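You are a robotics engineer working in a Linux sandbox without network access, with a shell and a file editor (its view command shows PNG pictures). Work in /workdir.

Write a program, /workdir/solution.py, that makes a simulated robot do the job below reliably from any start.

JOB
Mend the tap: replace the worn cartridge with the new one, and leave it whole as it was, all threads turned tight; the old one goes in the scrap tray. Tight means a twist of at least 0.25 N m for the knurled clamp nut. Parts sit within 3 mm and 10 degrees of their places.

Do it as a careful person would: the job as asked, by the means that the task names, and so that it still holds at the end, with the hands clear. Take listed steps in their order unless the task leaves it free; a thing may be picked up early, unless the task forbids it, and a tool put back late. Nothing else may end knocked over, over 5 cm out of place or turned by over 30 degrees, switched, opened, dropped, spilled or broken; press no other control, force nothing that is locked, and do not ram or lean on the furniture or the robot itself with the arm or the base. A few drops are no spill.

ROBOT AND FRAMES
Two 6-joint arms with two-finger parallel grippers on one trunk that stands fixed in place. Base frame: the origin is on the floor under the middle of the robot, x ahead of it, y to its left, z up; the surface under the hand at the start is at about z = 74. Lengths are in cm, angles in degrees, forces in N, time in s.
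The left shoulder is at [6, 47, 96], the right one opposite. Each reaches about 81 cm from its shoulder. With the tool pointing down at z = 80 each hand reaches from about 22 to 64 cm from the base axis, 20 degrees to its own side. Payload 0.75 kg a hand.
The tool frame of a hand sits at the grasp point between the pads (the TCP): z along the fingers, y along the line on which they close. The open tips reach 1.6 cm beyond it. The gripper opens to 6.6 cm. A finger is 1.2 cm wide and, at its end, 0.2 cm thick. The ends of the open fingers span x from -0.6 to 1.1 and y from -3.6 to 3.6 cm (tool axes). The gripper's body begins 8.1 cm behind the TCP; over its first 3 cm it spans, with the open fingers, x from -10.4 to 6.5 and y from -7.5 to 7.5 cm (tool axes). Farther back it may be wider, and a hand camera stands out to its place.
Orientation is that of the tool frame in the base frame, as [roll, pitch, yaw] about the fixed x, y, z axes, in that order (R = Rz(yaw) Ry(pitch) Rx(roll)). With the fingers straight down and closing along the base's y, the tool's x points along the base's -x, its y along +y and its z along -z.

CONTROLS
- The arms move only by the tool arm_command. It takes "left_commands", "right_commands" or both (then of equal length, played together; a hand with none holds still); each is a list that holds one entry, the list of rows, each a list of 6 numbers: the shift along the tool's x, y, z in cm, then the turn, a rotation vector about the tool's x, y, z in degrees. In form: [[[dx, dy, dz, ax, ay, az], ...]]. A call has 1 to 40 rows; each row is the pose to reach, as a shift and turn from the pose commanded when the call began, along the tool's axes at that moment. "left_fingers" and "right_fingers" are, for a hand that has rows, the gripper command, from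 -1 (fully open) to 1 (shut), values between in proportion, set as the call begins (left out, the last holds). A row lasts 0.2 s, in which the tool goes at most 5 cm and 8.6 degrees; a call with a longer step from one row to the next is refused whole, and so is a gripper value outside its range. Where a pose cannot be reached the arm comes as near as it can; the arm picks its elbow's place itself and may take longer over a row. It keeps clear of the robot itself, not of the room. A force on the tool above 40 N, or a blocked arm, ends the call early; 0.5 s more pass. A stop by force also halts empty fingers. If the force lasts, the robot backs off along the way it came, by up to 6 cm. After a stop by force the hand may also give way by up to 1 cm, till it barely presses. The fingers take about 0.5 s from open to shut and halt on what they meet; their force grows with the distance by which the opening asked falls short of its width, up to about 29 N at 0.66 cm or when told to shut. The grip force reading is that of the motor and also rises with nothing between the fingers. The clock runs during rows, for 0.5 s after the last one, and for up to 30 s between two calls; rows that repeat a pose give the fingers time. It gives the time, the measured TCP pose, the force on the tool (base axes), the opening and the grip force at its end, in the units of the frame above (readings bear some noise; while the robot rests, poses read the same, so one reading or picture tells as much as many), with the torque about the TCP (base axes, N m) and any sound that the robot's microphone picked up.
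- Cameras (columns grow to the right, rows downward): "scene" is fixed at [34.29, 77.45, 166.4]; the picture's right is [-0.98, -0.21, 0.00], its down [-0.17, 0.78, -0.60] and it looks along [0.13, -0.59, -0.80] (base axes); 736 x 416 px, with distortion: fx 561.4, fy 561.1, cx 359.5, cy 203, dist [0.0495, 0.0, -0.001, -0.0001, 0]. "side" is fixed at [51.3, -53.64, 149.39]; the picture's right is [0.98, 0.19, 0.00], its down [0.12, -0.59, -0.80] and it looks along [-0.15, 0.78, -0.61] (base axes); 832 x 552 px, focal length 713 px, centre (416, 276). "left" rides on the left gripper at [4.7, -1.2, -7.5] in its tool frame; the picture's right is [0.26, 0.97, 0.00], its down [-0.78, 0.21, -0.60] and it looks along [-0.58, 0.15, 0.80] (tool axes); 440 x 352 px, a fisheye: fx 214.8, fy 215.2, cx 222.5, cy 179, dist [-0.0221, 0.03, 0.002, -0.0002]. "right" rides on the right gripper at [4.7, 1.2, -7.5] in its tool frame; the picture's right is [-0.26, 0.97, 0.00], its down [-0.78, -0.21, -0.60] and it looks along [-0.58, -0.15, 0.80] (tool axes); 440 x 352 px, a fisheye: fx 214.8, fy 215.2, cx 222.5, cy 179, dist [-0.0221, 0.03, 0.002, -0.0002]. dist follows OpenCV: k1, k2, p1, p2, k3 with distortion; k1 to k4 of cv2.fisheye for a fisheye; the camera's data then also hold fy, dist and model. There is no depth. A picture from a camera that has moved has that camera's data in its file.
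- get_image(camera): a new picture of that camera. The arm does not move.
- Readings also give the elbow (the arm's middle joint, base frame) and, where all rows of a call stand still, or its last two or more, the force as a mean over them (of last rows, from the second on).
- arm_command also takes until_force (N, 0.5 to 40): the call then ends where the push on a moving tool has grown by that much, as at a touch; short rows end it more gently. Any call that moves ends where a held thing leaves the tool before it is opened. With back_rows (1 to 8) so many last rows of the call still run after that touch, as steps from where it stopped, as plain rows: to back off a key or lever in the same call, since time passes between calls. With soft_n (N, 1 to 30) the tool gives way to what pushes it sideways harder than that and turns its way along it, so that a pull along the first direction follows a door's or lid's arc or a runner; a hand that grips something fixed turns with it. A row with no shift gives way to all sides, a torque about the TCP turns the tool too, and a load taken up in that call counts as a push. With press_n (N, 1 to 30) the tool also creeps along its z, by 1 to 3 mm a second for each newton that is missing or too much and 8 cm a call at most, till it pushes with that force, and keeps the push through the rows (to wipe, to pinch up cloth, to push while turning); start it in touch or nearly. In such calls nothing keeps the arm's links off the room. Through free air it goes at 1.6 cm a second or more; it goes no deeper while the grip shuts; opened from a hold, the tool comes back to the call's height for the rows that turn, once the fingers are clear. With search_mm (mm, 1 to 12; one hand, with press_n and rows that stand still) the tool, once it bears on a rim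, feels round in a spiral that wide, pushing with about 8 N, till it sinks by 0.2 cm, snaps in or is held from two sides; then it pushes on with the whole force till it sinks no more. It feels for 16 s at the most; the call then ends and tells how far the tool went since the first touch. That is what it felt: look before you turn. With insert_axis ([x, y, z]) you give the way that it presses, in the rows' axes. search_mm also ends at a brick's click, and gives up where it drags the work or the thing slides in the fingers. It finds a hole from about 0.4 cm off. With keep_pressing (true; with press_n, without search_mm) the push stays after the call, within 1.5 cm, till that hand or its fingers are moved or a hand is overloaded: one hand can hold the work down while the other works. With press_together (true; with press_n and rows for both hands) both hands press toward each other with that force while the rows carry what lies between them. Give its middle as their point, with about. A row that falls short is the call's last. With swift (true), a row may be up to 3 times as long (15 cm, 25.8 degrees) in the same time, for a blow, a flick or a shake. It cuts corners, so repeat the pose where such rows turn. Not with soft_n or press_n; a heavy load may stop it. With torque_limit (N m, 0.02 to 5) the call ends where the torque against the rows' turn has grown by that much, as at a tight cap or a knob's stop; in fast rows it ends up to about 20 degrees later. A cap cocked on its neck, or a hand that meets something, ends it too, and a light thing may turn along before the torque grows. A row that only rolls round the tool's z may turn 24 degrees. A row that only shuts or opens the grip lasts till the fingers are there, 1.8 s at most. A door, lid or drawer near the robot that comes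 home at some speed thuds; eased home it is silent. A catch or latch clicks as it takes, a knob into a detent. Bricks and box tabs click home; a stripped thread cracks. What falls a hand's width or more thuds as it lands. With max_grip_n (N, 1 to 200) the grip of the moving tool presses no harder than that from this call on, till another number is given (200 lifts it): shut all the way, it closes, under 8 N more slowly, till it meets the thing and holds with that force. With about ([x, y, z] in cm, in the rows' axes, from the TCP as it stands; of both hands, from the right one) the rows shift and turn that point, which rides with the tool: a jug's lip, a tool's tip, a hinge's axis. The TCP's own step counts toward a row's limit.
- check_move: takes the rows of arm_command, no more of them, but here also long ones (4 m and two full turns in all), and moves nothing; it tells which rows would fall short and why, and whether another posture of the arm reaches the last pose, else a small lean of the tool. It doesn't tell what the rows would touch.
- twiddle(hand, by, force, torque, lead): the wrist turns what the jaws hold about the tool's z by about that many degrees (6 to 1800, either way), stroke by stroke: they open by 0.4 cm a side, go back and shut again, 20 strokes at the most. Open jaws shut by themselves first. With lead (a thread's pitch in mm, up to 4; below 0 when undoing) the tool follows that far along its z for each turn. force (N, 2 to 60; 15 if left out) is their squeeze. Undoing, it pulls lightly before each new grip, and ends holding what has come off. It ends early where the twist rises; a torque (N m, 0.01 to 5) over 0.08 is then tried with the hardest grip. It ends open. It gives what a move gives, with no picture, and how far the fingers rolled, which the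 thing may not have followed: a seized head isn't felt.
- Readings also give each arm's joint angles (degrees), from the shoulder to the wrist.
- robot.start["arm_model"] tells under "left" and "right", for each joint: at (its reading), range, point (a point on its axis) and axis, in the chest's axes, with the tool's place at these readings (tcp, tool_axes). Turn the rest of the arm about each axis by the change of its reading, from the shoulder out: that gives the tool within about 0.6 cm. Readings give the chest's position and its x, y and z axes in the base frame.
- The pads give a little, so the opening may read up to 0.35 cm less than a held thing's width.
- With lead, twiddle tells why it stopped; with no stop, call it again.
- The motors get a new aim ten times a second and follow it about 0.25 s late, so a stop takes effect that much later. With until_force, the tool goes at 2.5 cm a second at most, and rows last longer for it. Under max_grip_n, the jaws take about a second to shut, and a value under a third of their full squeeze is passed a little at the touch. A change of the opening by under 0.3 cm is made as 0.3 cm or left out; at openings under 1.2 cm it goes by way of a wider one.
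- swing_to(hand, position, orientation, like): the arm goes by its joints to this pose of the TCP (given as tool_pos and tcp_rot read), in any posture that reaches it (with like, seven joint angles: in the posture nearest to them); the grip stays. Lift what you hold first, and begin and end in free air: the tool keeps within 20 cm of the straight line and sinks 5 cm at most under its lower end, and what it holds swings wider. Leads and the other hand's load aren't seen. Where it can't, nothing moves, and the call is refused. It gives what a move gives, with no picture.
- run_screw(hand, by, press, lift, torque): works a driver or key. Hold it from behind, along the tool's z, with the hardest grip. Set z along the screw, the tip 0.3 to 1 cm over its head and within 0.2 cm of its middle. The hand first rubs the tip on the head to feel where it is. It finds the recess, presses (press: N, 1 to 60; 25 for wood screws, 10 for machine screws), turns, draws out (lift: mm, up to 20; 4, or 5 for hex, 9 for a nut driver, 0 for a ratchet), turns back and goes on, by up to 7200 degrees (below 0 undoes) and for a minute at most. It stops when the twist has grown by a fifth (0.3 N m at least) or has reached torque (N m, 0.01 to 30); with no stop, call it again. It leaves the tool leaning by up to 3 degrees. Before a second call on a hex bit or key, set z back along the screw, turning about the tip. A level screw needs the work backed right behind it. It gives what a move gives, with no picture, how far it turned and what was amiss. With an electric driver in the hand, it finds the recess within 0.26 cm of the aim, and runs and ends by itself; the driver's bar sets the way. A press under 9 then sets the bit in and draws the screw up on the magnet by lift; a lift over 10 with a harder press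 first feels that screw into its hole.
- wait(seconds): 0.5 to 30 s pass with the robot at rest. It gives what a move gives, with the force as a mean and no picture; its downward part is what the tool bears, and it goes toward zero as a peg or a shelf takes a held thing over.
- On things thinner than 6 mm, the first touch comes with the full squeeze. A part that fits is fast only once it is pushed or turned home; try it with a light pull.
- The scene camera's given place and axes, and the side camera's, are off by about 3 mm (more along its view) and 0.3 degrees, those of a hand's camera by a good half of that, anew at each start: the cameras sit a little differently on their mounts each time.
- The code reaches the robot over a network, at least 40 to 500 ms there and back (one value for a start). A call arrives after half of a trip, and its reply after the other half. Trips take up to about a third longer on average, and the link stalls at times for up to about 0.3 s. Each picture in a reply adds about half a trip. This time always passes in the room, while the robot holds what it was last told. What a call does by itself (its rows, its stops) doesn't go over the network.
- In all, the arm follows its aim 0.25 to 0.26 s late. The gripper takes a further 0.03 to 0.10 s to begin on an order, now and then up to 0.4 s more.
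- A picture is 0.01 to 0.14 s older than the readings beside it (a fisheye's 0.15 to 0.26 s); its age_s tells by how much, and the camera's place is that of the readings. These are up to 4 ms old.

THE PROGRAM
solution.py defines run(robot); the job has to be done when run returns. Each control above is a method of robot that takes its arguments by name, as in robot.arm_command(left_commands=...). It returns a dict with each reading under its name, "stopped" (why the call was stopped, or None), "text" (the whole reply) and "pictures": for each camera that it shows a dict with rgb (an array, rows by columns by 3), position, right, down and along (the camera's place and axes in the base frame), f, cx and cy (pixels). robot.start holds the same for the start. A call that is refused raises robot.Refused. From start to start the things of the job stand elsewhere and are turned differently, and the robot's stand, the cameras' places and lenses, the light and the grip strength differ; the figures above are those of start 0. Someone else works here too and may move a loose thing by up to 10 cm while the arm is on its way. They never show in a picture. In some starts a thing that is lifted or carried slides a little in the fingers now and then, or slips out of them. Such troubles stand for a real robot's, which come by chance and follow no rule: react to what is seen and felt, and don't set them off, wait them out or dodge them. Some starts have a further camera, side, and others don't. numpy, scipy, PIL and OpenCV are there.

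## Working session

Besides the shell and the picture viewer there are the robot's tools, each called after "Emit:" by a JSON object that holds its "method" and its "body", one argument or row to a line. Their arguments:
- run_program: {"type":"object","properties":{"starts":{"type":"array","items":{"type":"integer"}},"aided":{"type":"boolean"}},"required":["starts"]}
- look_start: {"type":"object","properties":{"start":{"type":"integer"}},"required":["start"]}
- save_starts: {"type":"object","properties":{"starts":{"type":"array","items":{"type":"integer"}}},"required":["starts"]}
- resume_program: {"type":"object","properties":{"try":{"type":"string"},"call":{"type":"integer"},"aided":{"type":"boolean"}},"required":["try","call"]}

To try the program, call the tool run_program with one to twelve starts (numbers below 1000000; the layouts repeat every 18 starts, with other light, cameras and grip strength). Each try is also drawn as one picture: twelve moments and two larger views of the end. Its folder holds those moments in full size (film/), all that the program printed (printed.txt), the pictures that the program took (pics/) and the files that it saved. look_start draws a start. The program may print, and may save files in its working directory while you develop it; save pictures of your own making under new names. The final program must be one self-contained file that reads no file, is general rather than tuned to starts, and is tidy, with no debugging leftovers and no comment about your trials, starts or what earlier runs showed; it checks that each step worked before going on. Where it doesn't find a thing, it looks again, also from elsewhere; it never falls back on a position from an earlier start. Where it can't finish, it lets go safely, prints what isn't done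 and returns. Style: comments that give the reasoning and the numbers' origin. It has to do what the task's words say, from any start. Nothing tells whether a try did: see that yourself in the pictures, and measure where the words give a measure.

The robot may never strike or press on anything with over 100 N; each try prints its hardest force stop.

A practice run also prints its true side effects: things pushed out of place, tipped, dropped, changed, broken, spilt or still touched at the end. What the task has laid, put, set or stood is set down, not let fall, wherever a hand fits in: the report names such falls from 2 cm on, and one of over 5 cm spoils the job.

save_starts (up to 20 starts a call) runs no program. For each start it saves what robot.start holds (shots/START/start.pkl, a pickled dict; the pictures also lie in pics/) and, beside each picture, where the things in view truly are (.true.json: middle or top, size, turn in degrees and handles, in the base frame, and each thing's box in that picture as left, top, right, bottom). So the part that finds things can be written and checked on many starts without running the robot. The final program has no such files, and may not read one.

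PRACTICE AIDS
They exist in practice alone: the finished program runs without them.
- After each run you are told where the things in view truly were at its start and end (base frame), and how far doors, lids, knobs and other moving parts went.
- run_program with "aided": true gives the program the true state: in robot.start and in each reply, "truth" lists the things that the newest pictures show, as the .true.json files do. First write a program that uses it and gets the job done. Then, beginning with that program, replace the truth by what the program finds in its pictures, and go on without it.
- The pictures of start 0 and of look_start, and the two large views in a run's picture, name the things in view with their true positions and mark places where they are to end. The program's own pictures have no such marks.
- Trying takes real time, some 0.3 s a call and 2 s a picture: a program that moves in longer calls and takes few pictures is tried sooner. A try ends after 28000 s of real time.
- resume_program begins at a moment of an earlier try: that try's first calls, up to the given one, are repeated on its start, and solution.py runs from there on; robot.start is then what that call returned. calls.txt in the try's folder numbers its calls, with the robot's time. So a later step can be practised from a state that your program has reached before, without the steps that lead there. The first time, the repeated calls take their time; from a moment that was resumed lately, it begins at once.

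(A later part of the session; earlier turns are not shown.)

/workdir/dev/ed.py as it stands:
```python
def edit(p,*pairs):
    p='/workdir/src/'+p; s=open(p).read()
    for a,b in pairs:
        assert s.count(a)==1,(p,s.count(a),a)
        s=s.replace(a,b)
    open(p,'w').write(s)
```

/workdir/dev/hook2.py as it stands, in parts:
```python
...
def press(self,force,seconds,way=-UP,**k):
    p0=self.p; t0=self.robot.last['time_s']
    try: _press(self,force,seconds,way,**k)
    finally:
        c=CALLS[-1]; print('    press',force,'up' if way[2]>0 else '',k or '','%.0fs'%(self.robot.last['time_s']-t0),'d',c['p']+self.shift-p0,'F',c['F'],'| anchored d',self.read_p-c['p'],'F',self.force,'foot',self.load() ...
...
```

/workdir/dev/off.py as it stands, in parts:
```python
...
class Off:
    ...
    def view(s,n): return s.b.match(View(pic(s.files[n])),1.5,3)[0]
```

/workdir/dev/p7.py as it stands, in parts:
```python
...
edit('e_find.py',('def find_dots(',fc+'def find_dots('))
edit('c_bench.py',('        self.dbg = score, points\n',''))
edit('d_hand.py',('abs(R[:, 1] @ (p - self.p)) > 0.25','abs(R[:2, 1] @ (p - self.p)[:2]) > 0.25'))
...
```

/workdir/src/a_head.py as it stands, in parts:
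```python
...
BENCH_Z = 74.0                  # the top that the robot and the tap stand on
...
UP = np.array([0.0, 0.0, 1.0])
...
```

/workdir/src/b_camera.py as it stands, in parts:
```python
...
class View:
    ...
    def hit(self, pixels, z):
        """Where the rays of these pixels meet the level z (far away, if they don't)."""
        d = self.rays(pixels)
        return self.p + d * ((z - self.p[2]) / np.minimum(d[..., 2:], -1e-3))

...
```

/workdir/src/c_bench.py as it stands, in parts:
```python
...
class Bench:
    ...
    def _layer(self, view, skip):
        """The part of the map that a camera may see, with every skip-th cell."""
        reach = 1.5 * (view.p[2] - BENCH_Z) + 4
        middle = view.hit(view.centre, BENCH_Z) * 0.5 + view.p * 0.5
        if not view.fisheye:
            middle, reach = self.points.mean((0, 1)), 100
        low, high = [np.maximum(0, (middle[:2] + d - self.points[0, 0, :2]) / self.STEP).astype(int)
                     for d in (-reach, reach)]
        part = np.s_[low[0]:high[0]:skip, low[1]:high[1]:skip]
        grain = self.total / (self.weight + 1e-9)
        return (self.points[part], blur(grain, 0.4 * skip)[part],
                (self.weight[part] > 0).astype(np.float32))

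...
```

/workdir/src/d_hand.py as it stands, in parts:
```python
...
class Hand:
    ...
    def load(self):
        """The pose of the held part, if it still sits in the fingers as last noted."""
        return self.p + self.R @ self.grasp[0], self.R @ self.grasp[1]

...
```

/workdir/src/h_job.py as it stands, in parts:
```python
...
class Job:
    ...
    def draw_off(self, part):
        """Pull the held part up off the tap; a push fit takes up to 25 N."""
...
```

```bash
cd /workdir; sed -n 1,420p src/h_job.py
```

```text
# ---------------------------------------------------------------------------------------------
# The job
# ---------------------------------------------------------------------------------------------

class Job:
    HOVER = 6.0         # cm over a grasp: the fingertips clear every part, and the camera sees it
    SEEN = 0.5          # the share of a part's contours that counts as seeing it
    HELD = 0.4          # the same between the fingers, which hide some of them
    SURE = 0.7          # the share that no chance fit gets
    MOVED = 11.0        # cm: somebody may move a loose thing by 10
    ASIDE = np.array([-8.0, 18.0, 0.0])     # from the tap to where the left hand best puts things down
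    MEETING = np.array([35.0, 0.0, 98.0])   # where the hands meet: midway, short of the tap

    def __init__(self, robot):
        self.robot, self.bench = robot, Bench()
        self.left, self.right = Hand(robot, "left", self.bench), Hand(robot, "right", self.bench)
        self.scene = View(robot.start["pictures"]["scene"])
        # The hands and their leans, in the order of choice; leaning ahead lengthens the reach.
        self.ways = [(self.left, 0)] + [(hand, lean) for lean in (15, 25, 33, 42, 0, -15)
                                        for hand in (self.left, self.right)]
        self.lever, self.shroud, self.nut, self.ring = Lever(), Shroud(), Nut(), Ring()
        self.worn, self.new = WornCartridge(), NewCartridge()
        self.parts = [self.lever, self.shroud, self.nut, self.ring, self.worn, self.new]
        self.tap = self.tray = None
        self.taken = []     # places on the bench that turned out not to be bare

    # -- finding things -----------------------------------------------------------------------

    def overview(self):
        """A new picture of the fixed camera, in the map's frame, with the arms out of the way."""
        for hand in (self.right, self.left):
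            hand.park()
        picture = self.robot.get_image(camera="scene")["pictures"]["scene"]
        return View(picture).placed(self.scene.p, self.scene.R)

    def survey(self):
        """Map the bench, and measure the tap's axis and the direction of its lever."""
        hand, views = self.left, [self.overview(), self.scene]
        block = next((b for b in map(find_block, views) if b is not None), None)
        if block is None:
            raise Trouble("the tap was not found")
        self.bench.hide_tap(block, 4.5)
        for view in views:
            self.bench.add(view)
        top, sights = at_height(block, LEVER_TOP), {}
        # Looking to the right, the hand has the most wood in common with the fixed camera.  The
        # last picture extends the map to the left, where the parts will stand.
        for yaw, offset in ((-90, 5.5 * UP), (-170, 3.5 * UP), (-90, 3.5 * UP), (0, 3.5 * UP),
                            (90, 3.5 * UP), (0, self.ASIDE + 4.5 * UP)):
            hand.travel(top + offset, tool_rot(yaw))
            view = hand.look()
            if hand.score < hand.MATCHED:
                continue
            dots = find_dots(view, top, 1 if sights else 5) if apart(hand.p, top) < 5 else None
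            if dots is not None:
                top, sights[len(self.bench.views)] = view.hit(dots, LEVER_TOP).mean(0), dots
                self.bench.hide_tap(top, 3.5)
            self.bench.add(view)
        if len(sights) < 3:
            raise Trouble("the tap's lever was not found")
        self.bench.adjust()
        origins, to_red, to_blue = np.moveaxis(
            [(self.bench.views[i].p, *self.bench.views[i].rays(dots)) for i, dots in sights.items()], 1, 0)
        red, blue = meet(origins, to_red), meet(origins, to_blue)
        top = (red + blue) / 2
        self.tap, self.lever.aim = at_height(top, BENCH_Z), bearing(blue - red) - 90
        # The fixed camera's distance is known to 1 % only; the tap's height sets the scale.
        self.bench.rescale((LEVER_TOP - BENCH_Z) / (top[2] - BENCH_Z), self.tap)
        self.scene, hand.matched_at = self.bench.views[0], None
        for part in self.parts[:5]:
            part.foot = at_height(self.tap, part.seat_z)
        self.lever.R = turn(UP * self.lever.aim)
        self.tray = self.scan(find_tray, self.scene, "scrap tray")
        self.new.foot = self.scan(find_blue, self.scene, self.new.name)

    def lookouts(self, centre):
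        """Pictures from travelling height, round a place; each with the middle of what it shows."""
        for offset in sorted(itertools.product((0, -12, 12), (0, -14, 14)), key=np.count_nonzero):
            place = at_height(centre[:2] + offset, Hand.TRAVEL_Z)
            hand = self.left if place[1] > -5 else self.right
            R = tool_rot(hand.azimuth(place))
            place = hand.overhead(at_height((max(place[0], 28), place[1]), 0), R)
            self.use(hand).travel(place, R)
            yield hand.look(), at_height(place + 4 * heading(hand.azimuth(place)), BENCH_Z)

    def scan(self, finder, view, name):
        """Find a coloured thing in the fixed camera's picture, or else with the hands' cameras."""
        middle = np.array([48.0, 0.0, BENCH_Z])
        views = itertools.chain([view], (seen for seen, _ in self.lookouts(middle)))
        for place in (finder(view, middle, 32) for view in views):
            if place is not None:
                return place
        raise Trouble(f"the {name} was not found")

    def follow_tray(self, view):
        """Note where the tray is now, for somebody may have moved it."""
        tray = find_tray(view, self.tray, self.MOVED)
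        self.tray = self.scan(find_tray, self.overview(), "scrap tray") if tray is None else tray

    def is_taken(self, place, part):
        """Whether another part is at this place: two cannot be in one."""
        return any(apart(place, other.foot) < 3 for other in self.parts if other is not part)

    def stands(self, view, part, near, reach, floor=0.0):
        """Whether a picture shows the part standing near a place; if so, its pose is noted."""
        near = at_height(near, BENCH_Z + floor)
        seen, foot, R = part.fit(view, near, upright(part.R), reach, 0.15, 1.5)
        # Over a wide area chance fits score up to 0.65.
        if seen <= (self.SEEN if reach < 3 else 0.66) or self.is_taken(foot, part):
            return False
        # Seen aslant, a cartridge that lies is much like one that stands.
        if part.matt and seen < self.SURE and part.fit_lying(view, near, reach + 3)[0] > seen:
            return False
        part.foot, part.R = foot, upright(R)
        return True

    def sits(self, view, part, slack=1):
        """Whether a picture shows the part on the tap; if so, its pose is noted."""
        seen, foot, R = part.fit(view, at_height(self.tap, part.foot[2]), upright(part.R),
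                                 0.3 * slack, 1.2 * slack, 2 * slack)
        fits = [(seen, foot, upright(R))]
        # One that has fallen back may hang askew on the stem; that has to fit clearly better.
        if (part.mishaps or slack > 1) and seen < self.SURE:
            middle = at_height(self.tap, part.seat_z + part.half + 2)
            for R in (turn(tilt * heading(a)) for tilt in (18, 35) for a in range(0, 360, 30)):
                seen, foot, R = part.fit(view, middle - part.half * R[:, 2], R, 1.8, 1.5, 10)
                fits += [(seen - 0.25, foot, R)] * int(angle_between(R[:, 2], UP) > 10)
        seen, foot, R = max(fits, key=lambda found: found[0])
        if seen > self.SEEN:
            part.foot, part.R = foot, R
        return seen > self.SEEN

    def look_down_on(self, place, z, wrists=(0, 90, 160)):
        """A picture with the left camera, which is 4.8 cm off the tool's axis, over a place."""
        hand = self.use(self.left)
        for wrist in wrists:
            R = tool_rot(hand.azimuth(place) + wrist)
            p = at_height(place - 0.85 * R @ hand.mount, z)
            if hand.reaches(p, R):
                break
        hand.travel(p, R)
        return hand.look()

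    def read_notch(self):
        """Measure the direction of the gap in the empty seat's brass rim.

        Glare can hide much of the brass, so pictures from several sides that agree count together.
        """
        readings = []
        for wrists in ((0, 90, 160), (-90, -160), (160,), (90, 160), (-160,)):
            view = self.look_down_on(self.tap, 92, wrists)
            middle, seen = find_collar(view, self.tap)
            if seen > 0.3:
                readings.append(find_mark(view, middle, 1.94, 0.9))
                alike = [(clarity, notch) for notch, clarity in readings
                         if abs(wrap(notch - readings[-1][0])) < 5]
                if np.prod([clarity for clarity, _ in alike]) > 4:
                    self.new.aim = max(alike)[1]
                    return
        raise Trouble("the notch for the cartridge's lug was not found")

    def find_again(self, view, part, reach):
        """Note where a picture shows a part that was left standing; somebody may have moved it."""
        if not any(self.stands(view, part, part.foot, slack) for slack in (reach, self.MOVED)):
            raise Mishap(f"the {part.name} does not stand where it was")

    def read_lug(self):
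        """Measure the direction of the new cartridge's lug, which stands out seen from above."""
        new = self.new
        # The first picture may only serve to aim the second; the others are from other sides.
        for wrists in [(0, 90, 160)] * 2 + [(-90, -160), (90, 160), (160,)]:
            view = self.look_down_on(new.foot, BENCH_Z + 9.5, wrists)
            self.find_again(view, new, 1.5)
            if apart(view.p, new.foot) < 1.8:
                lug, clarity = find_mark(view, new.foot + 3.2 * UP, 1.92, 0.75)
                if clarity > 5:
                    new.R, new.lug_read_at = turn(UP * lug), new.foot
                    return
        raise Trouble("the new cartridge's lug was not found")

    # -- choosing hands and places ------------------------------------------------------------

    def use(self, hand):
        """Get the other arm out of this one's way."""
        (self.right if hand is self.left else self.left).park()
        return hand

    def spout(self):
        """Points along the top of the spout, which rises to 12.3 cm at 16 from the tap's axis."""
        return [self.tap + 7.5 * UP + d * (heading(self.lever.aim) + 0.3 * UP) for d in range(4, 19)]

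    def is_clear(self, hand, part, p, R):
        """Whether a hand reaches a pose from above, clear of the bench, the tap and the cartridges."""
        rims = [(2.75, COLLAR_Z)] + [(radius, other.seat_z + top) for other in self.parts
                                     if other.on_tap() and other is not part
                                     for radius, _, top in other.drums]
        points = [at_height(self.tap + r * heading(a), z) for r, z in rims for a in range(0, 360, 45)]
        points += [other.foot + 7.3 * UP for other in (self.worn, self.new) if other is not part]
        q = (np.array(points + self.spout())[:, None] - np.outer(range(0, 13, 2), UP) - p) @ R
        # The body spans x from -10.4 to 6.5 and y from -7.5 to 7.5, from 8.1 behind the tool point.
        body, fingers = ([-10.4, -7.5, -np.inf], [6.5, 7.5, -8.1]), ([-1, -5, -8.1], [1.5, 5, 1.6])
        gap = min(np.linalg.norm(np.maximum(0, np.maximum(low - q, q - high)), axis=2).min()
                  for low, high in (body, fingers))
        lowest = min((p + R @ [x, y, -8.1])[2] for x in (-10.4, 6.5) for y in (-7.5, 7.5))
        # The wrist meets the trunk 22.5 cm from the robot's middle, and its own arm's base at 20.
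        wrist = p - 20 * R[:, 2]
        return (hand.reaches(p + self.HOVER * UP, R) and min(gap, lowest - BENCH_Z) > 0.8
                and apart(wrist, (0, 0)) > 24.5 and apart(wrist, hand.shoulder) > 22)

    def serves(self, hand, lean, part, place):
        """Whether a hand that leans so far can take a part that stands here."""
        R = tool_rot(hand.facing(place, lean), lean)
        return self.is_clear(hand, part, part.grasp_point(at_height(place, BENCH_Z), R), R)

    def way(self, part, *places):
        """The best hand and lean that serve all these places, or else the first of them."""
        for wanted, (hand, lean) in itertools.product((places, places[:1]), self.ways):
            if all(self.serves(hand, lean, part, place) for place in wanted):
                return hand, lean
        raise Trouble(f"the {part.name} is, or has to go, out of reach")

    def others(self, part):
        """The places that the other parts take up on the bench."""
        return [other.middle() + span * other.R[:, 0] for other in self.parts if other is not part
                for span in other.spans if not other.on_tap()]

    def has_room(self, part, place, radius):
        """Whether the bench is bare round a place, and stays well clear of the other things."""
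        return (apart(place, self.tray) > radius + 7 and self.bench.is_bare(place, radius)
                and all(apart(place, other) > radius + 4.5 for other in self.others(part) + self.taken))

    def is_free(self, part, place, blade, slack=0.0):
        """Whether a part, with `blade` as its x axis, and a hand on it have room here.

        The gripper's body stands out by 12.8 cm, the tap's by 2.75.
        """
        return apart(place, self.tap) > 16 - slack and all(
            self.has_room(part, place + span * blade, 5 - span / 3 - slack) for span in part.spans)

    def is_handy(self, place, slack=0.0):
        """Whether the left hand gets over a place upright, at travelling height."""
        return 24 - slack < apart(place, self.left.shoulder) < 54 + slack

    def spots(self, part, near):
        """Places all over the bench: the handy ones first, and of like ones the nearest."""
        places = [np.array([x, y, BENCH_Z]) for x in range(28, 60, 2) for y in range(-36, 64, 2)]
        yield from sorted(places, key=lambda place: (not self.is_handy(place), apart(place, near)))
        raise Trouble(f"there is no room for the {part.name}")

    # -- taking and putting down --------------------------------------------------------------

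    def grip(self, hand, part, R, lean=0):
        """Come down on a part from just over it, and shut the fingers."""
        if not hand.descend(part.grasp_point(part.foot, R, part.R[:, 2]), R):
            hand.relax()
            raise Mishap(f"something was in the way to the {part.name}")
        # Fingers that shut on a part that somebody has just moved would knock it over.
        if not part.on_tap():
            seen, _, _ = part.fit(hand.look(), part.foot, part.R, 0.3, 0.15, 1.5)
            if seen < self.HELD:
                raise Mishap(f"the {part.name} is not between the fingers")
        if abs(hand.shut(part.squeeze) - part.width) > 0.3:
            raise Mishap(f"the {part.name} was not gripped")
        # Closing brings the part to the middle between the fingers.
        closing = hand.R[:, 1]
        part.foot = part.foot - closing * (closing @ (part.foot + part.grip * part.R[:, 2] - hand.p))
        hand.lean = lean
        hand.hold(part)

    def yaw_at_tap(self, part):
        """The hand's yaw for pulling a part off or pushing it home.

        Under load the soft arm strays along its reach.  Fingers that close along that line keep
        the part from twisting out of them; only the lever has to be held across its blade.
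        """
        return self.lever.aim if part is self.lever else self.left.azimuth(self.tap) + 90

    def draw_off(self, part):
        """Pull the held part up off the tap; a push fit takes up to 25 N."""
        hand = self.left
        for _ in range(4):
            hand.press(30, 2.0, way=UP)
            if hand.load()[0][2] > part.seat_z + part.entry + 0.3:
                return True
        return False

    def approach_on_tap(self, part):
        """Bring the open hand over a part on the tap, and see that it is there."""
        hand, R = self.use(self.left), tool_rot(self.yaw_at_tap(part))
        for height, slack in ((4.0, 1), (6.0, 1), (7.0, 2)):
            hand.travel(part.grasp_point(part.foot, R) + height * UP, R)
            if self.sits(hand.look(), part, slack):
                if abs(R[:, 1] @ part.R[:, 2]) < 0.1:
                    return R
                # The fingers have to close along the line about which the part is tilted.
                azimuth = hand.azimuth(self.tap)
                R = tool_rot(azimuth + wrap(2 * (bearing(part.R[:, 2]) - azimuth)) / 2)
        part.foot = self.tap
        raise Mishap(f"the {part.name} is not on the tap")

    def take_off(self, part):
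        """Take a part off the tap, and keep it in the left hand."""
        R = self.approach_on_tap(part)
        # As built, these two sit true on the axis; they are seen from the pose that puts parts back.
        if part in (self.shroud, self.nut) and not part.mishaps:
            self.tap = at_height(0.3 * self.tap + 0.7 * part.foot, BENCH_Z)
        if not part.mishaps and 0 < part.foot[2] - part.seat_z < 0.6:
            part.reads_high = part.foot[2] - part.seat_z
        over_seat = part.over_seat()
        if part is self.nut and over_seat < part.sunk + part.height_error and not part.is_askew():
            return self.unscrew()
        if over_seat < part.height_error + 0.15 and not part.is_askew():
            part.foot = at_height(self.tap, part.seat_z)
        self.grip(self.left, part, R)
        if not self.draw_off(part):
            raise Mishap(f"the {part.name} does not come off")

    def grip_for(self, part, *places):
        """The hand, lean and yaw for picking a part up to take it to these places."""
        hand, lean = self.way(part, part.foot, *places)
        azimuth = hand.facing(part.foot, lean)
        if (hand, lean) != (self.left, 0) or part.aim is None:
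            return hand, lean, azimuth
        if part is self.new and (part.lug_read_at is None or apart(part.lug_read_at, part.foot) > 0.8):
            self.read_lug()
        # As the hand will stand at the tap, so far as the wrist turns (175 degrees either way).
        # A lever that is to be turned over is gripped along its blade; the other hand grips across.
        yaw = bearing(part.R[:, 0]) - part.aim + self.yaw_at_tap(part) + 90 * part.inverted
        return hand, lean, azimuth + np.clip(wrap(yaw - azimuth), -165, 165)

    def pick_up(self, part, *places, cramped=False):
        """Pick a part up from the bench.  It is looked at first, for it may have been moved."""
        for _ in range(6):
            hand, lean, yaw = self.cramped_grip(part) if cramped else self.grip_for(part, *places)
            R, was = tool_rot(yaw, lean), (part.foot, part.R)
            self.use(hand).travel(part.grasp_point(part.foot, R) + self.HOVER * UP, R)
            self.find_again(hand.look(), part, 2)
            if (apart(part.foot, was[0]) < (0.8 if cramped or part is self.new and lean == 0 else 2)
                    and angle_between(part.R[:, 0], was[1][:, 0]) < 8):
                self.grip(hand, part, R, lean)
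                hand.lift(hand.p[2] + 4)
                return hand
        raise Trouble(f"the {part.name} could not be picked up")

    def carry(self, hand, foot, yaw):
        """Bring the held part upright to a place, and look how it sits in the fingers there."""
        part = hand.part
        hand.travel(*hand.carrying_to(foot, yaw))
        view, (foot, R) = hand.look(), hand.load()
        # The pose noted at the grasp is good to 2 mm; only a clearly better fit shows a slide,
        # and a far better one that the part has also swivelled between the pads.
        fits = [(0, *part.fit(view, foot, R, 0.25, 0.3, 1.5)), (0.1, *part.fit(view, foot, R, 1.0, 1.5, 6))]
        if fits[1][1] < self.SURE:
            pads = hand.p + hand.R @ PADS
            for swivel in (turn(angle * hand.R[:, 1]) for angle in (-30, -15, 15, 30)):
                lower = pads + swivel @ (foot - R[:, 2] - pads)
                fits.append((0.35, *part.fit(view, lower, swivel @ R, 1.0, 1.5, 8)))
        _, seen, *pose = max(fits, key=lambda found: found[1] - found[0])
        part.foot, part.R = pose if seen > self.HELD else (foot, R)
        hand.hold(part)
        return view

    def lower(self, hand, z):
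        """Lower the held part till it bears, which should be with its foot at this height."""
        for _ in range(3):
            before = hand.p[2]
            hand.press(3, 3.2)
            if hand.load()[0][2] < z + 0.25 or hand.p[2] > before - 0.1:
                break
        hand.part.foot, hand.part.R = hand.load()

    def set_down(self, hand, place, yaw, floor=0.0):
        """Lower the held part onto a place, let go, and see that it stands."""
        part = hand.part
        hand.move(*hand.carrying_to(at_height(place, BENCH_Z + floor + 1.8), yaw))
        self.lower(hand, BENCH_Z + floor)
        # If it bears too early, it has either slid down between the fingers or met something.
        if part.foot[2] > BENCH_Z + floor + 1.0 and not self.stands(hand.look(), part, place, 1, floor):
            self.taken.append(place)
            raise Mishap(f"something was in the way of the {part.name}")
        hand.open()
        hand.lift(hand.p[2] + self.HOVER)
        view = hand.look()
        if not self.stands(view, part, part.foot, 2, floor):
            raise Mishap(f"the {part.name} does not stand where it was put")
        return view

    def stand_aside(self, hand, near, *ways):
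        """Stand the held part on a free place that the left hand and these other ways serve."""
        part, ways = hand.part, [(hand, hand.lean), *ways]
        for place in self.spots(part, near):
            yaw, left = hand.facing(place, hand.lean), (self.left, 0 if self.is_handy(place) else 33)
            if part is self.lever and (hand, hand.lean) == (self.left, 0):
                yaw = hand.yaw_for(0)
            if not (self.is_free(part, place, tool_rot(yaw, hand.lean) @ hand.grasp[1][:, 0])
                    and all(self.serves(*way, part, place) for way in (left, *ways))):
                continue
            # From 3 cm beyond it, the camera sees the place in the rows above the held part.
            view = self.carry(hand, hand.overhead(place + 3 * heading(yaw), tool_rot(yaw, hand.lean))
                              - part.grip * UP, yaw)
            if not self.bench.shows_taken(view, place, view.project(part.foot + 2.2 * hand.R[:, 0])[1]):
                return self.set_down(hand, place, yaw)
            self.taken.append(place)

    def put_on(self, part):
        """Lower the held part onto the tap and push it home, feeling for the way in if it catches."""
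        hand = self.left

        def pose(over_seat):
            yaw = self.yaw_at_tap(part) if part.aim is None else hand.yaw_for(part.aim)
            return hand.carrying_to(at_height(self.tap, part.seat_z + over_seat), yaw), yaw

        def over_seat():
            return hand.load()[0][2] - part.seat_z
        self.carry(hand, at_height(self.tap, part.seat_z + part.entry + 4), pose(0)[1])
        if part.is_askew():
            raise Mishap(f"the {part.name} has swivelled in the fingers")
        # On a steady way down the joints' friction is steady too, and the corrections settle.
```

```bash
cd /workdir; sed -n 421,830p src/h_job.py
```

```text
        for above in (2.6, 1.8, 1.1, 0.7, 0.5, 0.35, 0.2):
            hand.correct(*pose(part.entry + above)[0])
            if above < 1 and apart(hand.load()[0], self.tap) < 0.08:
                break
        hand.press(4, 0.8 + part.entry / 1.6)
        for _ in range(2):      # past one edge, it may catch on the next
            if over_seat() > part.sunk:
                hand.press(7, 0.4, search_mm=4)
        if over_seat() > part.sunk:
            raise Mishap(f"the {part.name} did not find its way in")
        # Push fits take up to 25 N.  A push that is not straight jams, so the hand gives way sideways.
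        # At 30 N the arm bends by 0.2 cm, so a part that is home reads that much under its seat.
        if part.tight_fit:
            hand.press(15, 2.0, soft_n=3)
            for _ in range(3):
                before = over_seat()
                hand.press(30, 2.6, soft_n=3)
                if over_seat() < -0.3 or before - 0.15 < over_seat() < 0.2:
                    break
            if over_seat() > 0.4:
                raise Mishap(f"the {part.name} does not go home")
        part.foot, part.R = hand.load()
        hand.open()

    def check_seat(self, part, most):
        """Back off, and see that the part sits at most so far over its seat, the right way round."""
        self.left.lift(self.left.p[2] + 4.5)
        if not (self.sits(self.left.look(), part) and part.sits_right(most)):
            self.approach_on_tap(part)      # a second look, before undoing anything
            if not part.sits_right(most):
                raise Mishap(f"the {part.name} does not sit right")

    # -- a part that has fallen ---------------------------------------------------------------

    def peer_at(self, place, part):
        """A picture of a place on the bench: from close by, or else from travelling height."""
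        for distance, (hand, lean) in itertools.product((9, 14, 21), self.ways):
            R = tool_rot(hand.facing(place, lean), lean)
            p = at_height(place, BENCH_Z + 1) - distance * R[:, 2]
            if self.is_clear(hand, part, p - self.HOVER * UP * (distance > 20), R):
                self.use(hand).travel(p, R)
                return hand.look()
        return None

    def clues(self, part):
        """Where a lost part may be: where it was, where the bench has changed, and all round."""
        was, others = part.middle(), self.others(part)
        yield was
        changes = find_changes(self.scene, self.overview())
        yield from [place for place in changes if apart(place, self.tap) > 4
                    and all(apart(place, other) > 2.5 for other in others)][:4]
        known = [(place, 3) for place in others + self.spout()] + [(self.tray, 7), (self.tap, 7)]
        for view, middle in self.lookouts(was):
            places = self.bench.strangers(view, known)
            yield from [place for place in places if apart(place, middle) < self.MOVED + 2][:3]

    def seek(self, part):
        """Find a part on the bench, whichever way up.  Only a picture aimed at it counts."""
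        found, tried = [], []
        for place in self.clues(part):
            if any(apart(place, other) < 2.5 for other in tried):
                continue
            tried.append(place)
            for reach in (6, 2.5, 2.5):
                view = self.peer_at(place, part)
                seen, foot, R, inverted = part.identify(view, place, reach) if view else [0] * 4
                if seen < self.SEEN - 0.1 or self.is_taken(foot, part):
                    break
                aimed_at, place = place, foot + part.half * R[:, 2]
                if apart(place, aimed_at) < 1.5:
                    found.append((seen, foot, R, inverted))
                    break
            if found and found[-1][0] > self.SEEN + 0.13:
                break
        seen, *pose = max(found, key=lambda fit: fit[0], default=[0])
        if seen < self.SEEN + 0.07:     # within 1.5 cm of the aim, chance fits stay under that
            raise Trouble(f"the {part.name} was not found")
        part.foot, part.R, part.inverted = pose

    def roomiest(self, part, grasps):
        """Of some grasps (hand, p, R, ...), a clear one with the most room for the fingertips.

        What the map does not show as wood is taken to be as high as the tap's block, 3 cm.
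        Each further mishap with the part leads to the next of those that are equally good.
        """
        def room(grasp):
            _, p, R, *_ = grasp
            tips = p + np.r_[Hand.FINGERTIP, Hand.FINGERTIP * [1, -1, 1]] @ R.T
            return sum((tip[2] > BENCH_Z + 3.2 or self.bench.is_bare(tip, 0.5))
                       and all(apart(tip, thing) > 2.7 for thing in things) for tip in tips)
        things = self.others(part) + [part.foot + span * part.R[:, 0] for span in part.spans[1:]]
        clear = [grasp for grasp in grasps if self.is_clear(grasp[0], part, *grasp[1:3])]
        if not clear:
            raise Trouble(f"the {part.name} has fallen out of reach")
        rooms = [room(grasp) for grasp in clear]
        best = [grasp for grasp, count in zip(clear, rooms) if count == max(rooms)]
        return best[(part.mishaps - 1) % len(best)]

    def cramped_grip(self, part):
        """The hand, lean and yaw for a part that may stand close to something."""
        ways = [(hand, tool_rot(yaw, lean), lean, yaw)
                for hand, lean in sorted(self.ways, key=lambda way: way[0] is self.right)
                for yaw in hand.yaws(part.foot, lean)]
        hand, _, _, lean, yaw = self.roomiest(
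            part, [(hand, part.grasp_point(part.foot, R), R, *rest) for hand, R, *rest in ways])
        return hand, lean, yaw

    def take_lying(self, hand, part, fingers, side):
        """Grip a lying part across its axis, and lift it."""
        for reach in (6, 2):
            p, R = part.grasp_across(fingers, side)
            self.use(hand).travel(p + self.HOVER * UP, R)
            seen, foot, lie = part.fit_lying(hand.look(), part.middle(), reach)
            if seen < self.SEEN or angle_between(lie[:, 2], part.R[:, 2]) > 30:
                raise Mishap(f"the {part.name} has moved")
            part.foot, part.R = foot, lie
        # Wide open, the lower of two leaning fingers would meet the bench.
        hand.open(min(part.width + 2.3, hand.OPEN))
        if not hand.descend(*part.grasp_across(fingers, side)):
            hand.relax()
            raise Mishap(f"something was in the way to the {part.name}")
        if not part.width - 0.35 < hand.shut() < 2 * part.drums[0][0] + 0.5:
            raise Mishap(f"the {part.name} was not gripped")
        hand.hold(part)
        hand.lift(hand.p[2] + 4)

    def stand_up(self, part):
        """Stand a part that lies on its side on its foot again.

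        So near the bench the hand cannot turn from upright to level, but it can from 35 degrees
        one way to 55 the other.  For that the part is first laid where the gripper's body has
        room behind it, pointing 45 degrees off the arm's line, clear of the wrist's dead point.
        """
        self.bench.add(self.overview())     # where it stood before, the bench is bare now
        ways = [(hand, tool_rot(yaw, lean)[:, 2], np.sign(heading(hand.azimuth(part.foot)) @ part.R[:, 2]))
                for hand, lean in self.ways for yaw in hand.yaws(part.foot, lean)]
        hand, _, _, fingers, side = self.roomiest(
            part, [(hand, *part.grasp_across(*way), *way) for hand, *way in ways])
        self.take_lying(hand, part, fingers, side)
        hand.lean = 0

        def laying(place, yaw):
            foot = at_height(place + part.waist * heading(yaw), part.lying_z + 2)
            return hand.carrying_to(foot, yaw + 180 * (side > 0), -heading(yaw))

        def suits(raiser, place, yaw):
            return (self.is_clear(raiser, part, place + 1.5 * UP, tool_rot(yaw + 180, -35))
                    and self.is_clear(raiser, part, place + (part.waist + 0.5) * UP, tool_rot(yaw, 55))
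                    and self.is_clear(hand, part, *laying(place, yaw))
                    and self.has_room(part, place - 8 * heading(yaw), 7))
        raiser, place, yaw = next((raiser, place, raiser.azimuth(place) + off)
                                  for place in self.spots(part, part.foot)
                                  if apart(place, self.tap) > 16 and self.has_room(part, place, 5)
                                  for raiser in (self.left, self.right) for off in (-45, 45)
                                  if suits(raiser, place, raiser.azimuth(place) + off))
        hand.travel(*laying(place, yaw))
        self.lower(hand, part.lying_z)
        hand.open(min(part.width + 2.3, hand.OPEN))
        hand.lift(hand.p[2] + 4)
        hand.open()
        self.take_lying(raiser, part, tool_rot(yaw, 35)[:, 2], 1)
        raiser.lean = 55
        raiser.travel(*raiser.carrying_to(place + 2.5 * UP, yaw))
        self.lower(raiser, BENCH_Z)
        part.foot, part.R = at_height(part.foot, BENCH_Z), upright(part.R)
        raiser.open()
        raiser.lift(raiser.p[2] + self.HOVER)

    def turn_over(self, part):
        """The left hand holds a part out level, and the right takes it by its other end.

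        The left's fingers close level and the right's upright, so they pass each other.  The two
        hands meet at 20 degrees: leaning so, the right then reaches a place that the left does too.
        """
        giver, taker, lean = self.pick_up(part), self.right, 20
        giver.hold_out(self.MEETING, 90 + lean / 2, lean / 2 - 90)
        giver.look()
        taker.hold_out(self.MEETING + [-2, -13, 3], -lean / 2, 90 - lean / 2)
        turned, level = copy.copy(part), taker.R
        turned.inverted, (foot, R) = not part.inverted, part.other_end(*giver.load())

        def grasp(gap):
            tool = swing(heading(lean / 2 - 90), R[:, 2]) @ level
            return turned.grasp_point(foot, tool, R[:, 2]) + gap * R[:, 2], tool
        # Level cameras see little of the bench, so the part is measured anew from ever nearer.
        # It is fitted in a frame in which it stands upright.
        for gap, slack in ((8, 3.5), (5, 1), (3.5, 0.6)):
            for _ in range(2):
                taker.correct(*grasp(gap))
            view, frame = taker.look(), swing(R[:, 2], UP)
            view.tint()
            seen, at, lie = turned.fit(view.placed(frame @ (view.p - foot), frame @ view.R),
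                                       np.zeros(3), frame @ R, slack, slack / 2, 3 * slack)
            if seen < self.HELD:
                raise Mishap(f"the right hand does not see the {part.name}")
            foot, R = foot + frame.T @ at, frame.T @ lie
        for gap in (2.8, 2.1, 1.4, 0.7, 0, 0):
            taker.correct(*grasp(gap))
        if abs(taker.shut(part.squeeze) - part.width) > 0.3:
            raise Mishap(f"the right hand did not get hold of the {part.name}")
        giver.open()
        part.foot, part.R, part.inverted, taker.lean = foot, R, turned.inverted, lean
        taker.hold(part)
        for hand in (giver, taker):
            hand.withdraw()
        self.stand_aside(self.use(taker), self.MEETING)

    def retrieve(self, part):
        """Find a part that may have fallen, and get it to stand upright on a handy place."""
        for _ in range(6):
            self.seek(part)
            if part is self.worn and apart(part.middle(), self.tray) < 4:
                return
            if part.lies():
                self.stand_up(part)
            elif not (self.is_handy(part.foot, 1) and self.is_free(part, part.foot, part.R[:, 0], 1)):
                self.stand_aside(self.pick_up(part, cramped=True), self.tap + self.ASIDE)
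            elif part.inverted:
                self.turn_over(part)
            else:
                return
        raise Trouble(f"the {part.name} could not be set upright")

    # -- the nut ------------------------------------------------------------------------------

    def reach_round_nut(self, wrist):
        """Bring the open fingers round the nut, on its axis, with the wrist at one end of its range."""
        hand, nut = self.left, self.nut
        p = at_height(self.tap, nut.foot[2] + nut.grip)
        hand.roll(wrist - hand.wrist)
        hand.look()
        R = tool_rot(hand.azimuth(self.tap) + wrist)
        hand.move(p + 3.5 * UP, R)
        if not hand.descend(p, R):
            raise Mishap("something was in the way to the clamp nut")

    def unscrew(self):
        """Turn the nut in strokes of 320 degrees till it follows a light pull.

        After a mishap it may only lie on its thread, so it is pulled from the start.
        """
        hand, nut = self.left, self.nut
        rise = nut.PITCH * 320 / 360
        self.reach_round_nut(-160)
        for stroke in range(1, 10):
            if abs(hand.shut() - nut.width) > 0.3:
                raise Mishap("the clamp nut was not gripped")
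            if stroke > 1 or not nut.mishaps:
                hand.roll(320, rise)
            if stroke * rise > nut.THREAD or nut.mishaps:
                nut.foot = at_height(self.tap, nut.seat_z + nut.THREAD)
                hand.lean = 0
                hand.hold(nut)
                hand.press(8, 1.6, way=UP)
                if hand.load()[0][2] > nut.seat_z + nut.THREAD + 0.6 and self.draw_off(nut):
                    return
            hand.open()
            hand.roll(-160 - hand.wrist)
        raise Trouble("the clamp nut does not come off")

    def screw_on(self):
        """Run the nut down with a light grip, which slips at the end; then tighten it by degrees."""
        hand, nut = self.left, self.nut
        self.reach_round_nut(160)
        for _ in range(9):
            hand.shut(15)
            hand.roll(-160 - hand.wrist, -nut.PITCH * 320 / 360, pace=15, torque_limit=0.2)
            if hand.stopped and hand.wrist > -130:
                hand.relax()
                if self.tighten():
                    break
            hand.open()
            hand.roll(160 - hand.wrist)
        else:
            raise Mishap("the clamp nut does not get tight")
        hand.relax()
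        hand.open()

    def tighten(self):
        """Add to the twist till it reads 0.5 N m: the 0.25 asked, the wrist's friction and a margin."""
        hand, start = self.left, self.left.wrist
        hand.shut()
        for _ in range(20):
            if hand.moment[2] > 0.5:
                return True
            if hand.wrist < start - 25:
                break
            # The wrist's twist grows by 0.17 N m for each degree that its command leads.
            hand.roll(-np.clip((0.6 - hand.moment[2]) / 0.17, 1, 3))
        return False

    # -- the steps ----------------------------------------------------------------------------

    def recover(self, part):
        """After a mishap, get the part to stand on the bench or sit on the tap, and know where."""
        self.new.lug_read_at = None
        part.mishaps += 1
        for hand in sorted((self.left, self.right), key=lambda hand: bool(hand.grasp)):
            if hand.grasp and angle_between(hand.R[:, 2], -hand.load()[1][:, 2]) < 60:
                hand.withdraw()
                if apart(hand.p, self.tap) < 2:
                    self.draw_off(part)
                self.stand_aside(self.use(hand), self.tap + self.ASIDE)
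            elif np.linalg.norm(hand.p - hand.home) > 5:
                hand.let_go()
        if apart(part.foot, self.tap) < 2 and part.on_tap():
            part.foot, part.R = at_height(self.tap, part.seat_z + 0.7), upright(part.R)
        else:
            part.foot = at_height(part.foot, BENCH_Z)
            self.retrieve(part)

    def persist(self, step, part):
        """Do a step; after a mishap, begin it again from where the part has got to."""
        for attempt in range(8):
            try:
                if attempt:
                    self.recover(part)
                return step(part)
            except Mishap as mishap:
                print(f"{mishap}; trying again")
        raise Trouble(f"the {part.name} could not be handled")

    def remove(self, part):
        """Get a part to stand left of the tap; the bench to its right is needed for the cartridges."""
        if part.on_tap():
            self.take_off(part)
            self.stand_aside(self.left, self.tap + self.ASIDE)
        elif part.foot[1] < self.tap[1]:
            self.stand_aside(self.pick_up(part), self.tap + self.ASIDE)

    def scrap(self, worn):
        """Take the worn cartridge to the tray, changing the grip on the way if the tray is far."""
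        if apart(worn.middle(), self.tray) < 4:
            return      # it has slipped into the tray, where it may as well lie
        hand = self.left if worn.on_tap() else None
        if hand:
            self.take_off(worn)
        for _ in range(6):
            hand = hand or self.pick_up(worn, self.tray)
            if not self.serves(hand, hand.lean, worn, self.tray):
                self.stand_aside(hand, (self.tap + self.tray) / 2, self.way(worn, self.tray))
                hand = None
                continue
            yaw, was = hand.facing(self.tray, hand.lean), self.tray
            self.follow_tray(self.carry(hand, at_height(self.tray, BENCH_Z + self.HOVER), yaw))
            if apart(self.tray, was) < 2.5:
                self.follow_tray(self.set_down(hand, self.tray, yaw, floor=0.4))
                if apart(self.tray, worn.foot) < 3.5:       # the tray is 10 cm wide, the cartridge 3.5
                    return
                hand = None
        raise Trouble("the worn cartridge did not get to the tray")

    def fit(self, part):
        """Put a part on the tap; one that the left hand cannot take upright is brought nearer first."""
        if part.on_tap():
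            self.remove(part)
        if part is self.nut and part.mishaps:
            self.persist(self.resettle, self.ring)
        hand = self.pick_up(part)
        for _ in range(4):
            if (hand, hand.lean) == (self.left, 0):
                break
            self.stand_aside(hand, (self.tap + part.foot) / 2)
            hand = self.pick_up(part, self.tap + self.ASIDE)
        else:
            raise Trouble(f"the {part.name} could not be brought to the left hand")
        self.put_on(part)
        if part is self.nut:
            self.check_seat(part, part.sunk)
            self.screw_on()
        self.check_seat(part, part.height_error)

    def resettle(self, ring):
        """See that the loose ring still sits right: the nut may have dragged it up as it came off."""
        if ring.on_tap():
            self.approach_on_tap(ring)
        if not (ring.on_tap() and ring.sits_right(ring.height_error)):
            self.fit(ring)

    def steps(self):
        """The job, as (what is still to do, how)."""
        yield "finding the tap", self.survey
        for part in (self.lever, self.shroud, self.nut, self.ring):
            yield f"taking off the {part.name}", functools.partial(self.persist, self.remove, part)
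        yield "scrapping the worn cartridge", functools.partial(self.persist, self.scrap, self.worn)
        yield "finding the notch", self.read_notch
        for part in (self.new, self.ring, self.nut, self.shroud, self.lever):
            yield f"fitting the {part.name}", functools.partial(self.persist, self.fit, part)

    def leave(self):
        """Put down what a hand still holds, and get the hands clear."""
        for hand in sorted((self.left, self.right), key=lambda hand: bool(hand.part)):
            for act in (hand.let_go, hand.park):
                with contextlib.suppress(Trouble, self.robot.Refused):
                    act()


def run(robot):
    job = Job(robot)
    steps = list(job.steps())
    for done, (_, step) in enumerate(steps):
        try:
            step()
        except (Trouble, robot.Refused) as trouble:
            print(f"Stopped: {trouble}.  Not done: {', '.join(name for name, _ in steps[done:])}.")
            break
    else:
        print("The tap is mended, and the worn cartridge is in the scrap tray.")
    job.leave()
```

```bash
cd /workdir/dev; cat > p12.py <<'EOF'
from ed import edit
edit('c_bench.py',
('''        middle = view.hit(view.centre, BENCH_Z) * 0.5 + view.p * 0.5
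        if not view.fisheye:
''','''        ahead = (view.hit(view.centre, BENCH_Z) - view.p) / 2     # far off, if the camera is level
        middle = np.clip(view.p + np.clip(ahead, -reach, reach), self.points[0, 0], self.points[-1, -1])
        if not view.fisheye:
'''))
edit('h_job.py',
('''        # One that has fallen back may hang askew on the stem; that has to fit clearly better.
        if (part.mishaps or slack > 1) and seen < self.SURE:
''','''        # One that has fallen back, or that the nut has dragged up, may hang askew on the stem.
        # That has to fit clearly better.
        if (part.mishaps or slack > 1 or part is self.ring and self.nut.mishaps) and seen < self.SURE:
'''),
('''                hand.press(8, 1.6, way=UP)
                if hand.load()[0][2] > nut.seat_z + nut.THREAD + 0.6 and self.draw_off(nut):
''','''                hand.press(8, 2.0, way=UP)      # on its thread it gives by under 0.1 cm
                if hand.load()[0][2] > nut.seat_z + nut.THREAD + 0.35 and self.draw_off(nut):
'''),
('''        except (Trouble, robot.Refused) as trouble:
''','''        except Exception as trouble:        # whatever it is, the hands still have to let go safely
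'''))
EOF
python3 p12.py; cat mk.sh; cat hook.py; cat hook2.py; cat hook11.py; ls ../runs | tail -30
```

```text
#!/bin/bash
# mk.sh extra.py ... : solution.py = src/*.py + extras
cd /workdir/dev; cat ../src/*.py "$@" > ../solution.py; python3 -m py_compile ../solution.py && wc -l ../solution.py


# ======================= dev only =======================
import pickle, time
np.set_printoptions(precision=2, suppress=True, linewidth=200)
LOG = []; WALL = []; CALLS = []; T0 = time.time()
TRUTH = {}
class Spy:
    def __init__(s, robot): s.r = robot; s.start = robot.start; s.Refused = robot.Refused; s.n = 0; s.last = robot.start
    def __getattr__(s, name):
        f = getattr(s.r, name)
        def call(**kw):
            t0 = time.time(); d = f(**kw); s.n += 1; WALL.append((name, time.time() - t0)); s.last = d if 'time_s' in d else s.last
            if 'pictures' in d and d['pictures']:
                s.pic = d
                for t in d.get('truth', []): TRUTH[t['name']] = t
            if d.get('stopped'): print('   STOP', s.n, d['stopped'].split('; the commanded')[0][:130])
            for l in d['text'].split('\n'):
                if 'sound' in l or 'microphone' in l: print('   SOUND', s.n, l[:200])
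            return d
        return call
_look = Hand.look
def look(self, *a, tag='', **k):
    v = _look(self, *a, **k); d = self.robot.pic
    LOG.append(dict(tag=tag, n=self.robot.n, side=self.side, pic=d['pictures'][self.side], truth=d.get('truth'), cp=v.p, cR=v.R, p=self.p, R=self.R, width=self.width, score=self.score, mount=self.mount, mount_R=self.mount_R))
    if VERBOSE: print('look', len(LOG) - 1, tag, 'n', self.robot.n, '%.2f' % self.score, self.shift, turn_of(self.twist))
    return v
Hand.look = look
VERBOSE = True
def show(h, tag=''):
    print(tag, 'n', h.robot.n, 'p', h.p, 'lead', h.aim_p - h.read_p, 'F', h.force, 'M', h.moment, 'w', h.width, 'j6 %.0f' % h.wrist, (h.stopped or '')[:60])
def brief(*names):
    for t in TRUTH.values():
        if any(n in t['name'] for n in names): print('     T', t['name'], t.get('centre'), t['yaw'], t.get('tilt'), t.get('foot_top_z'))
def save():
    pickle.dump(LOG, open('log.pkl', 'wb')); pickle.dump((CALLS, WALL), open('calls.pkl', 'wb'))
    print('wall %.0f' % (time.time() - T0), {n: (sum(w[0] == n for w in WALL), round(sum(w[1] for w in WALL if w[0] == n))) for n in set(w[0] for w in WALL)})
_command = Hand._command
def command(self, rows, **k):
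    try: _command(self, rows, **k)
    finally: d = self.robot.last; CALLS.append(dict(n=self.robot.n, side=self.side, aim_p=self.aim_p, aim_R=self.aim_R, p=self.read_p, R=self.read_R, F=self.force, M=self.moment, q=d[self.side + '_joint angles'], mean=d.get(self.side + '_mean force'), k=k, stopped=self.stopped, rows=len(rows), text=d['text']))
Hand._command = command

STEPS = False
_correct = Hand.correct
def correct(self, p, R, **k):
    _correct(self, p, R, **k)
    if STEPS: print('      err', self.p - p, 'z %.2f' % self.p[2], 'lead', self.aim_p - self.read_p, 'F', self.force, 'rot', turn_of(self.R @ R.T))
Hand.correct = correct
def checkpoint(J, name):
    r = J.robot; hands = (J.left, J.right)
    J.robot = None
    for h in hands: h.robot = None
    b = J.bench; keep = b.points, b.total, b.weight; b.points = b.total = b.weight = None
    for v in b.views: v._tint = None
    def enc(o):
        if type(o).__name__ in CLASSES: return ('@', type(o).__name__, id(o), enc(o.__dict__))
        if isinstance(o, dict): return {k: enc(v) for k, v in o.items()}
        if isinstance(o, list): return [enc(v) for v in o]
        return o
    pickle.dump((enc(J), r.n, TRUTH), open(f'cp_{name}.pkl', 'wb')); print('CHECKPOINT', name, r.n)
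    b.points, b.total, b.weight = keep; J.robot = r
    for h in hands: h.robot = r
CLASSES = ('Job', 'Hand', 'Bench', 'View', 'Lever', 'Shroud', 'Nut', 'Ring', 'WornCartridge', 'NewCartridge')
def restore(robot, run, name):
    import glob
    e, n, t = pickle.load(open(glob.glob(f'/workdir/runs/{run}*/cp_{name}.pkl')[0], 'rb')); TRUTH.update(t); seen = {}
    def dec(o):
        if isinstance(o, tuple) and len(o) == 4 and isinstance(o[0], str) and o[0] == '@':
            if o[2] not in seen:
                x = seen[o[2]] = object.__new__(globals()[o[1]]); x.__dict__.update(dec(o[3]))
            return seen[o[2]]
        if isinstance(o, dict): return {k: dec(v) for k, v in o.items()}
        if isinstance(o, list): return [dec(v) for v in o]
        return o
    J = dec(e); robot.n = n; J.robot = J.left.robot = J.right.robot = robot
    J.bench.points = Bench().points; J.bench.rebuild()
    return J

def vslide(h,p,R,tag):
    ok=h.descend(p,R); show(h,tag+(' ok' if ok else ' HELD')); return ok
def extra(h): print('    ',[l[:200] for l in h.robot.last['text'].split('\n') if not l.startswith(('left','right','chest','time','stops so'))])


# tracing of the job's steps
KEY={'pressure ring':'pressure ring','clamp nut':'knurled clamp nut','shroud':'chrome shroud','lever':'tap lever','worn cartridge':'worn cartridge','new cartridge':'new cartridge'}
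TAG=['']; VERBOSE=False; JOB=[]
def tstr(name):
    t=TRUTH.get(KEY.get(name,name))
    return '' if t is None else 'T %s y%d t%d z%.1f'%(t['centre'][:2],t['yaw'],t['tilt'],t['foot_top_z'][0])
def trace(cls,name):
    f=getattr(cls,name)
    def g(self,*a,**k):
        old=TAG[0]; p=[x.name for x in a if isinstance(x,Part)] or [x.part.name for x in a if isinstance(x,Hand) and x.part]
        TAG[0]=name+' '+(p[0].split(' ')[0] if p else ''); r=self.robot
        print('>',name,*p,'n',r.n,'t %.0f'%r.last['time_s'],'wall %.0f'%(time.time()-T0),flush=True)
        try: return f(self,*a,**k)
        finally: TAG[0]=old
    setattr(cls,name,g)
for _n in ('survey','take_off','pick_up','stand_aside','set_down','put_on','check_seat','screw_on','read_notch','read_lug','seek','recover','leave','scrap','stand_up','take_lying','turn_over','retrieve'): trace(Job,_n)
def look2(self,*a,**k):
    v=look(self,*a,tag=TAG[0],**k)
    if self.score<.8: print('      look',len(LOG)-1,self.side,'score %.2f'%self.score,self.shift,turn_of(self.twist))
    return v
Hand.look=look2
_fit=Part.fit
def fit(self,view,foot,R,aside,height,tilt,inverted=None):
    q,f,Q=_fit(self,view,foot,R,aside,height,tilt,inverted)
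    print('    fit',len(LOG)-1,self.name[:8]+('-INV' if (self.inverted if inverted is None else inverted) else ''),'q %.2f'%q,f,'d',f-foot,'tilt %.1f yaw %.1f'%(angle_between(Q[:,2],UP),bearing(Q[:,0])),tstr(self.name))
    if LOG: LOG[-1].setdefault('fits',[]).append((type(self).__name__,foot,R,aside,height,tilt,q,f,Q))
    return q,f,Q
Part.fit=fit
_fl=Part.fit_lying
def fit_lying(self,view,near,reach):
    q,f,Q=_fl(self,view,near,reach)
    print('    lying',len(LOG)-1,self.name[:8],'q %.2f'%q,f+self.height/2*Q[:,2],'head %.0f'%bearing(Q[:,2]),tstr(self.name)); return q,f,Q
Part.fit_lying=fit_lying
_mark=find_mark
def find_mark(*a):
    r=_mark(*a); print('    mark %.1f clarity %.1f'%r); return r
_chg=find_changes
def find_changes(a,b):
    r=_chg(a,b); print('    changes',[tuple(int(x) for x in p[:2]) for p in r[:8]]); return r
_str=Bench.strangers
def strangers(self,v,k):
    r=_str(self,v,k); print('    strangers',len(LOG)-1,[tuple(int(x) for x in p[:2]) for p in r[:8]]); return r
Bench.strangers=strangers
_tray=find_tray
def find_tray(*a):
    r=_tray(*a); print('    tray',r,tstr('scrap tray')); return r
_press=Hand.press
def press(self,force,seconds,way=-UP,**k):
    p0=self.p; t0=self.robot.last['time_s']
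    try: _press(self,force,seconds,way,**k)
    finally:
        c=CALLS[-1]; print('    press',force,'up' if way[2]>0 else '',k or '','%.0fs'%(self.robot.last['time_s']-t0),'d',c['p']+self.shift-p0,'F',c['F'],'| anchored d',self.read_p-c['p'],'F',self.force,'foot',self.load()[0] if self.grasp else '','w',self.width)
Hand.press=press
_grip=Job.grip
def grip(self,hand,part,R,lean=0):
    n=self.robot.n
    try: _grip(self,hand,part,R,lean)
    finally: print('    grip',hand.side,lean,'calls',self.robot.n-n,'w',hand.width,'j6 %.0f'%hand.wrist,'held',hand.grasp[0] if hand.grasp else None,'F',hand.force)
Job.grip=grip
_roll=Hand.roll
def roll(self,angle,*a,**k):
    w=self.wrist; _roll(self,angle,*a,**k)
    if self.width<6 and TAG[0].startswith(('screw','take_off clamp')): print('    roll %.1f -> %.1f'%(angle,self.wrist-w),'Mz',self.moment[2],'p',self.p,'F',self.force,'w',self.width)
Hand.roll=roll
_run=run
_Job=Job
import builtins,re
TRACE=[]
def print(*a,flush=False): TRACE.append(' '.join(str(x) for x in a))
def finish():
    save(); open('trace.txt','w').write('\n'.join(TRACE)+'\n')
    for l in TRACE:
        if not l.startswith((' ','>','wall')): builtins.print(l[:110])
def run(robot):
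    try: _run(Spy(robot))
    finally: finish()


# practice only: false alarms at the nut's two checks
LEFT=[]
_check=Job.check_seat
def check_seat(self,part,most):
    _check(self,part,most)
    if part is self.nut and LEFT and LEFT[0]==(most>0.5):
        LEFT.pop(0); raise Mishap('forced alarm')
Job.check_seat=check_seat
def run(robot):
    LEFT[:]=[True,True,False]
    try: _run(Spy(robot))
    finally: finish()
045_start10
045_start11
045_start12
045_start13
045_start14
045_start2
045_start4
045_start5
045_start6
045_start7
045_start9
046_start82
046_start83
046_start84
046_start85
046_start86
046_start87
046_start88
046_start89
046_start90
046_start91
046_start92
046_start93
047_start82
047_start86
047_start87
047_start90
048_start82
048_start86
048_start90
```

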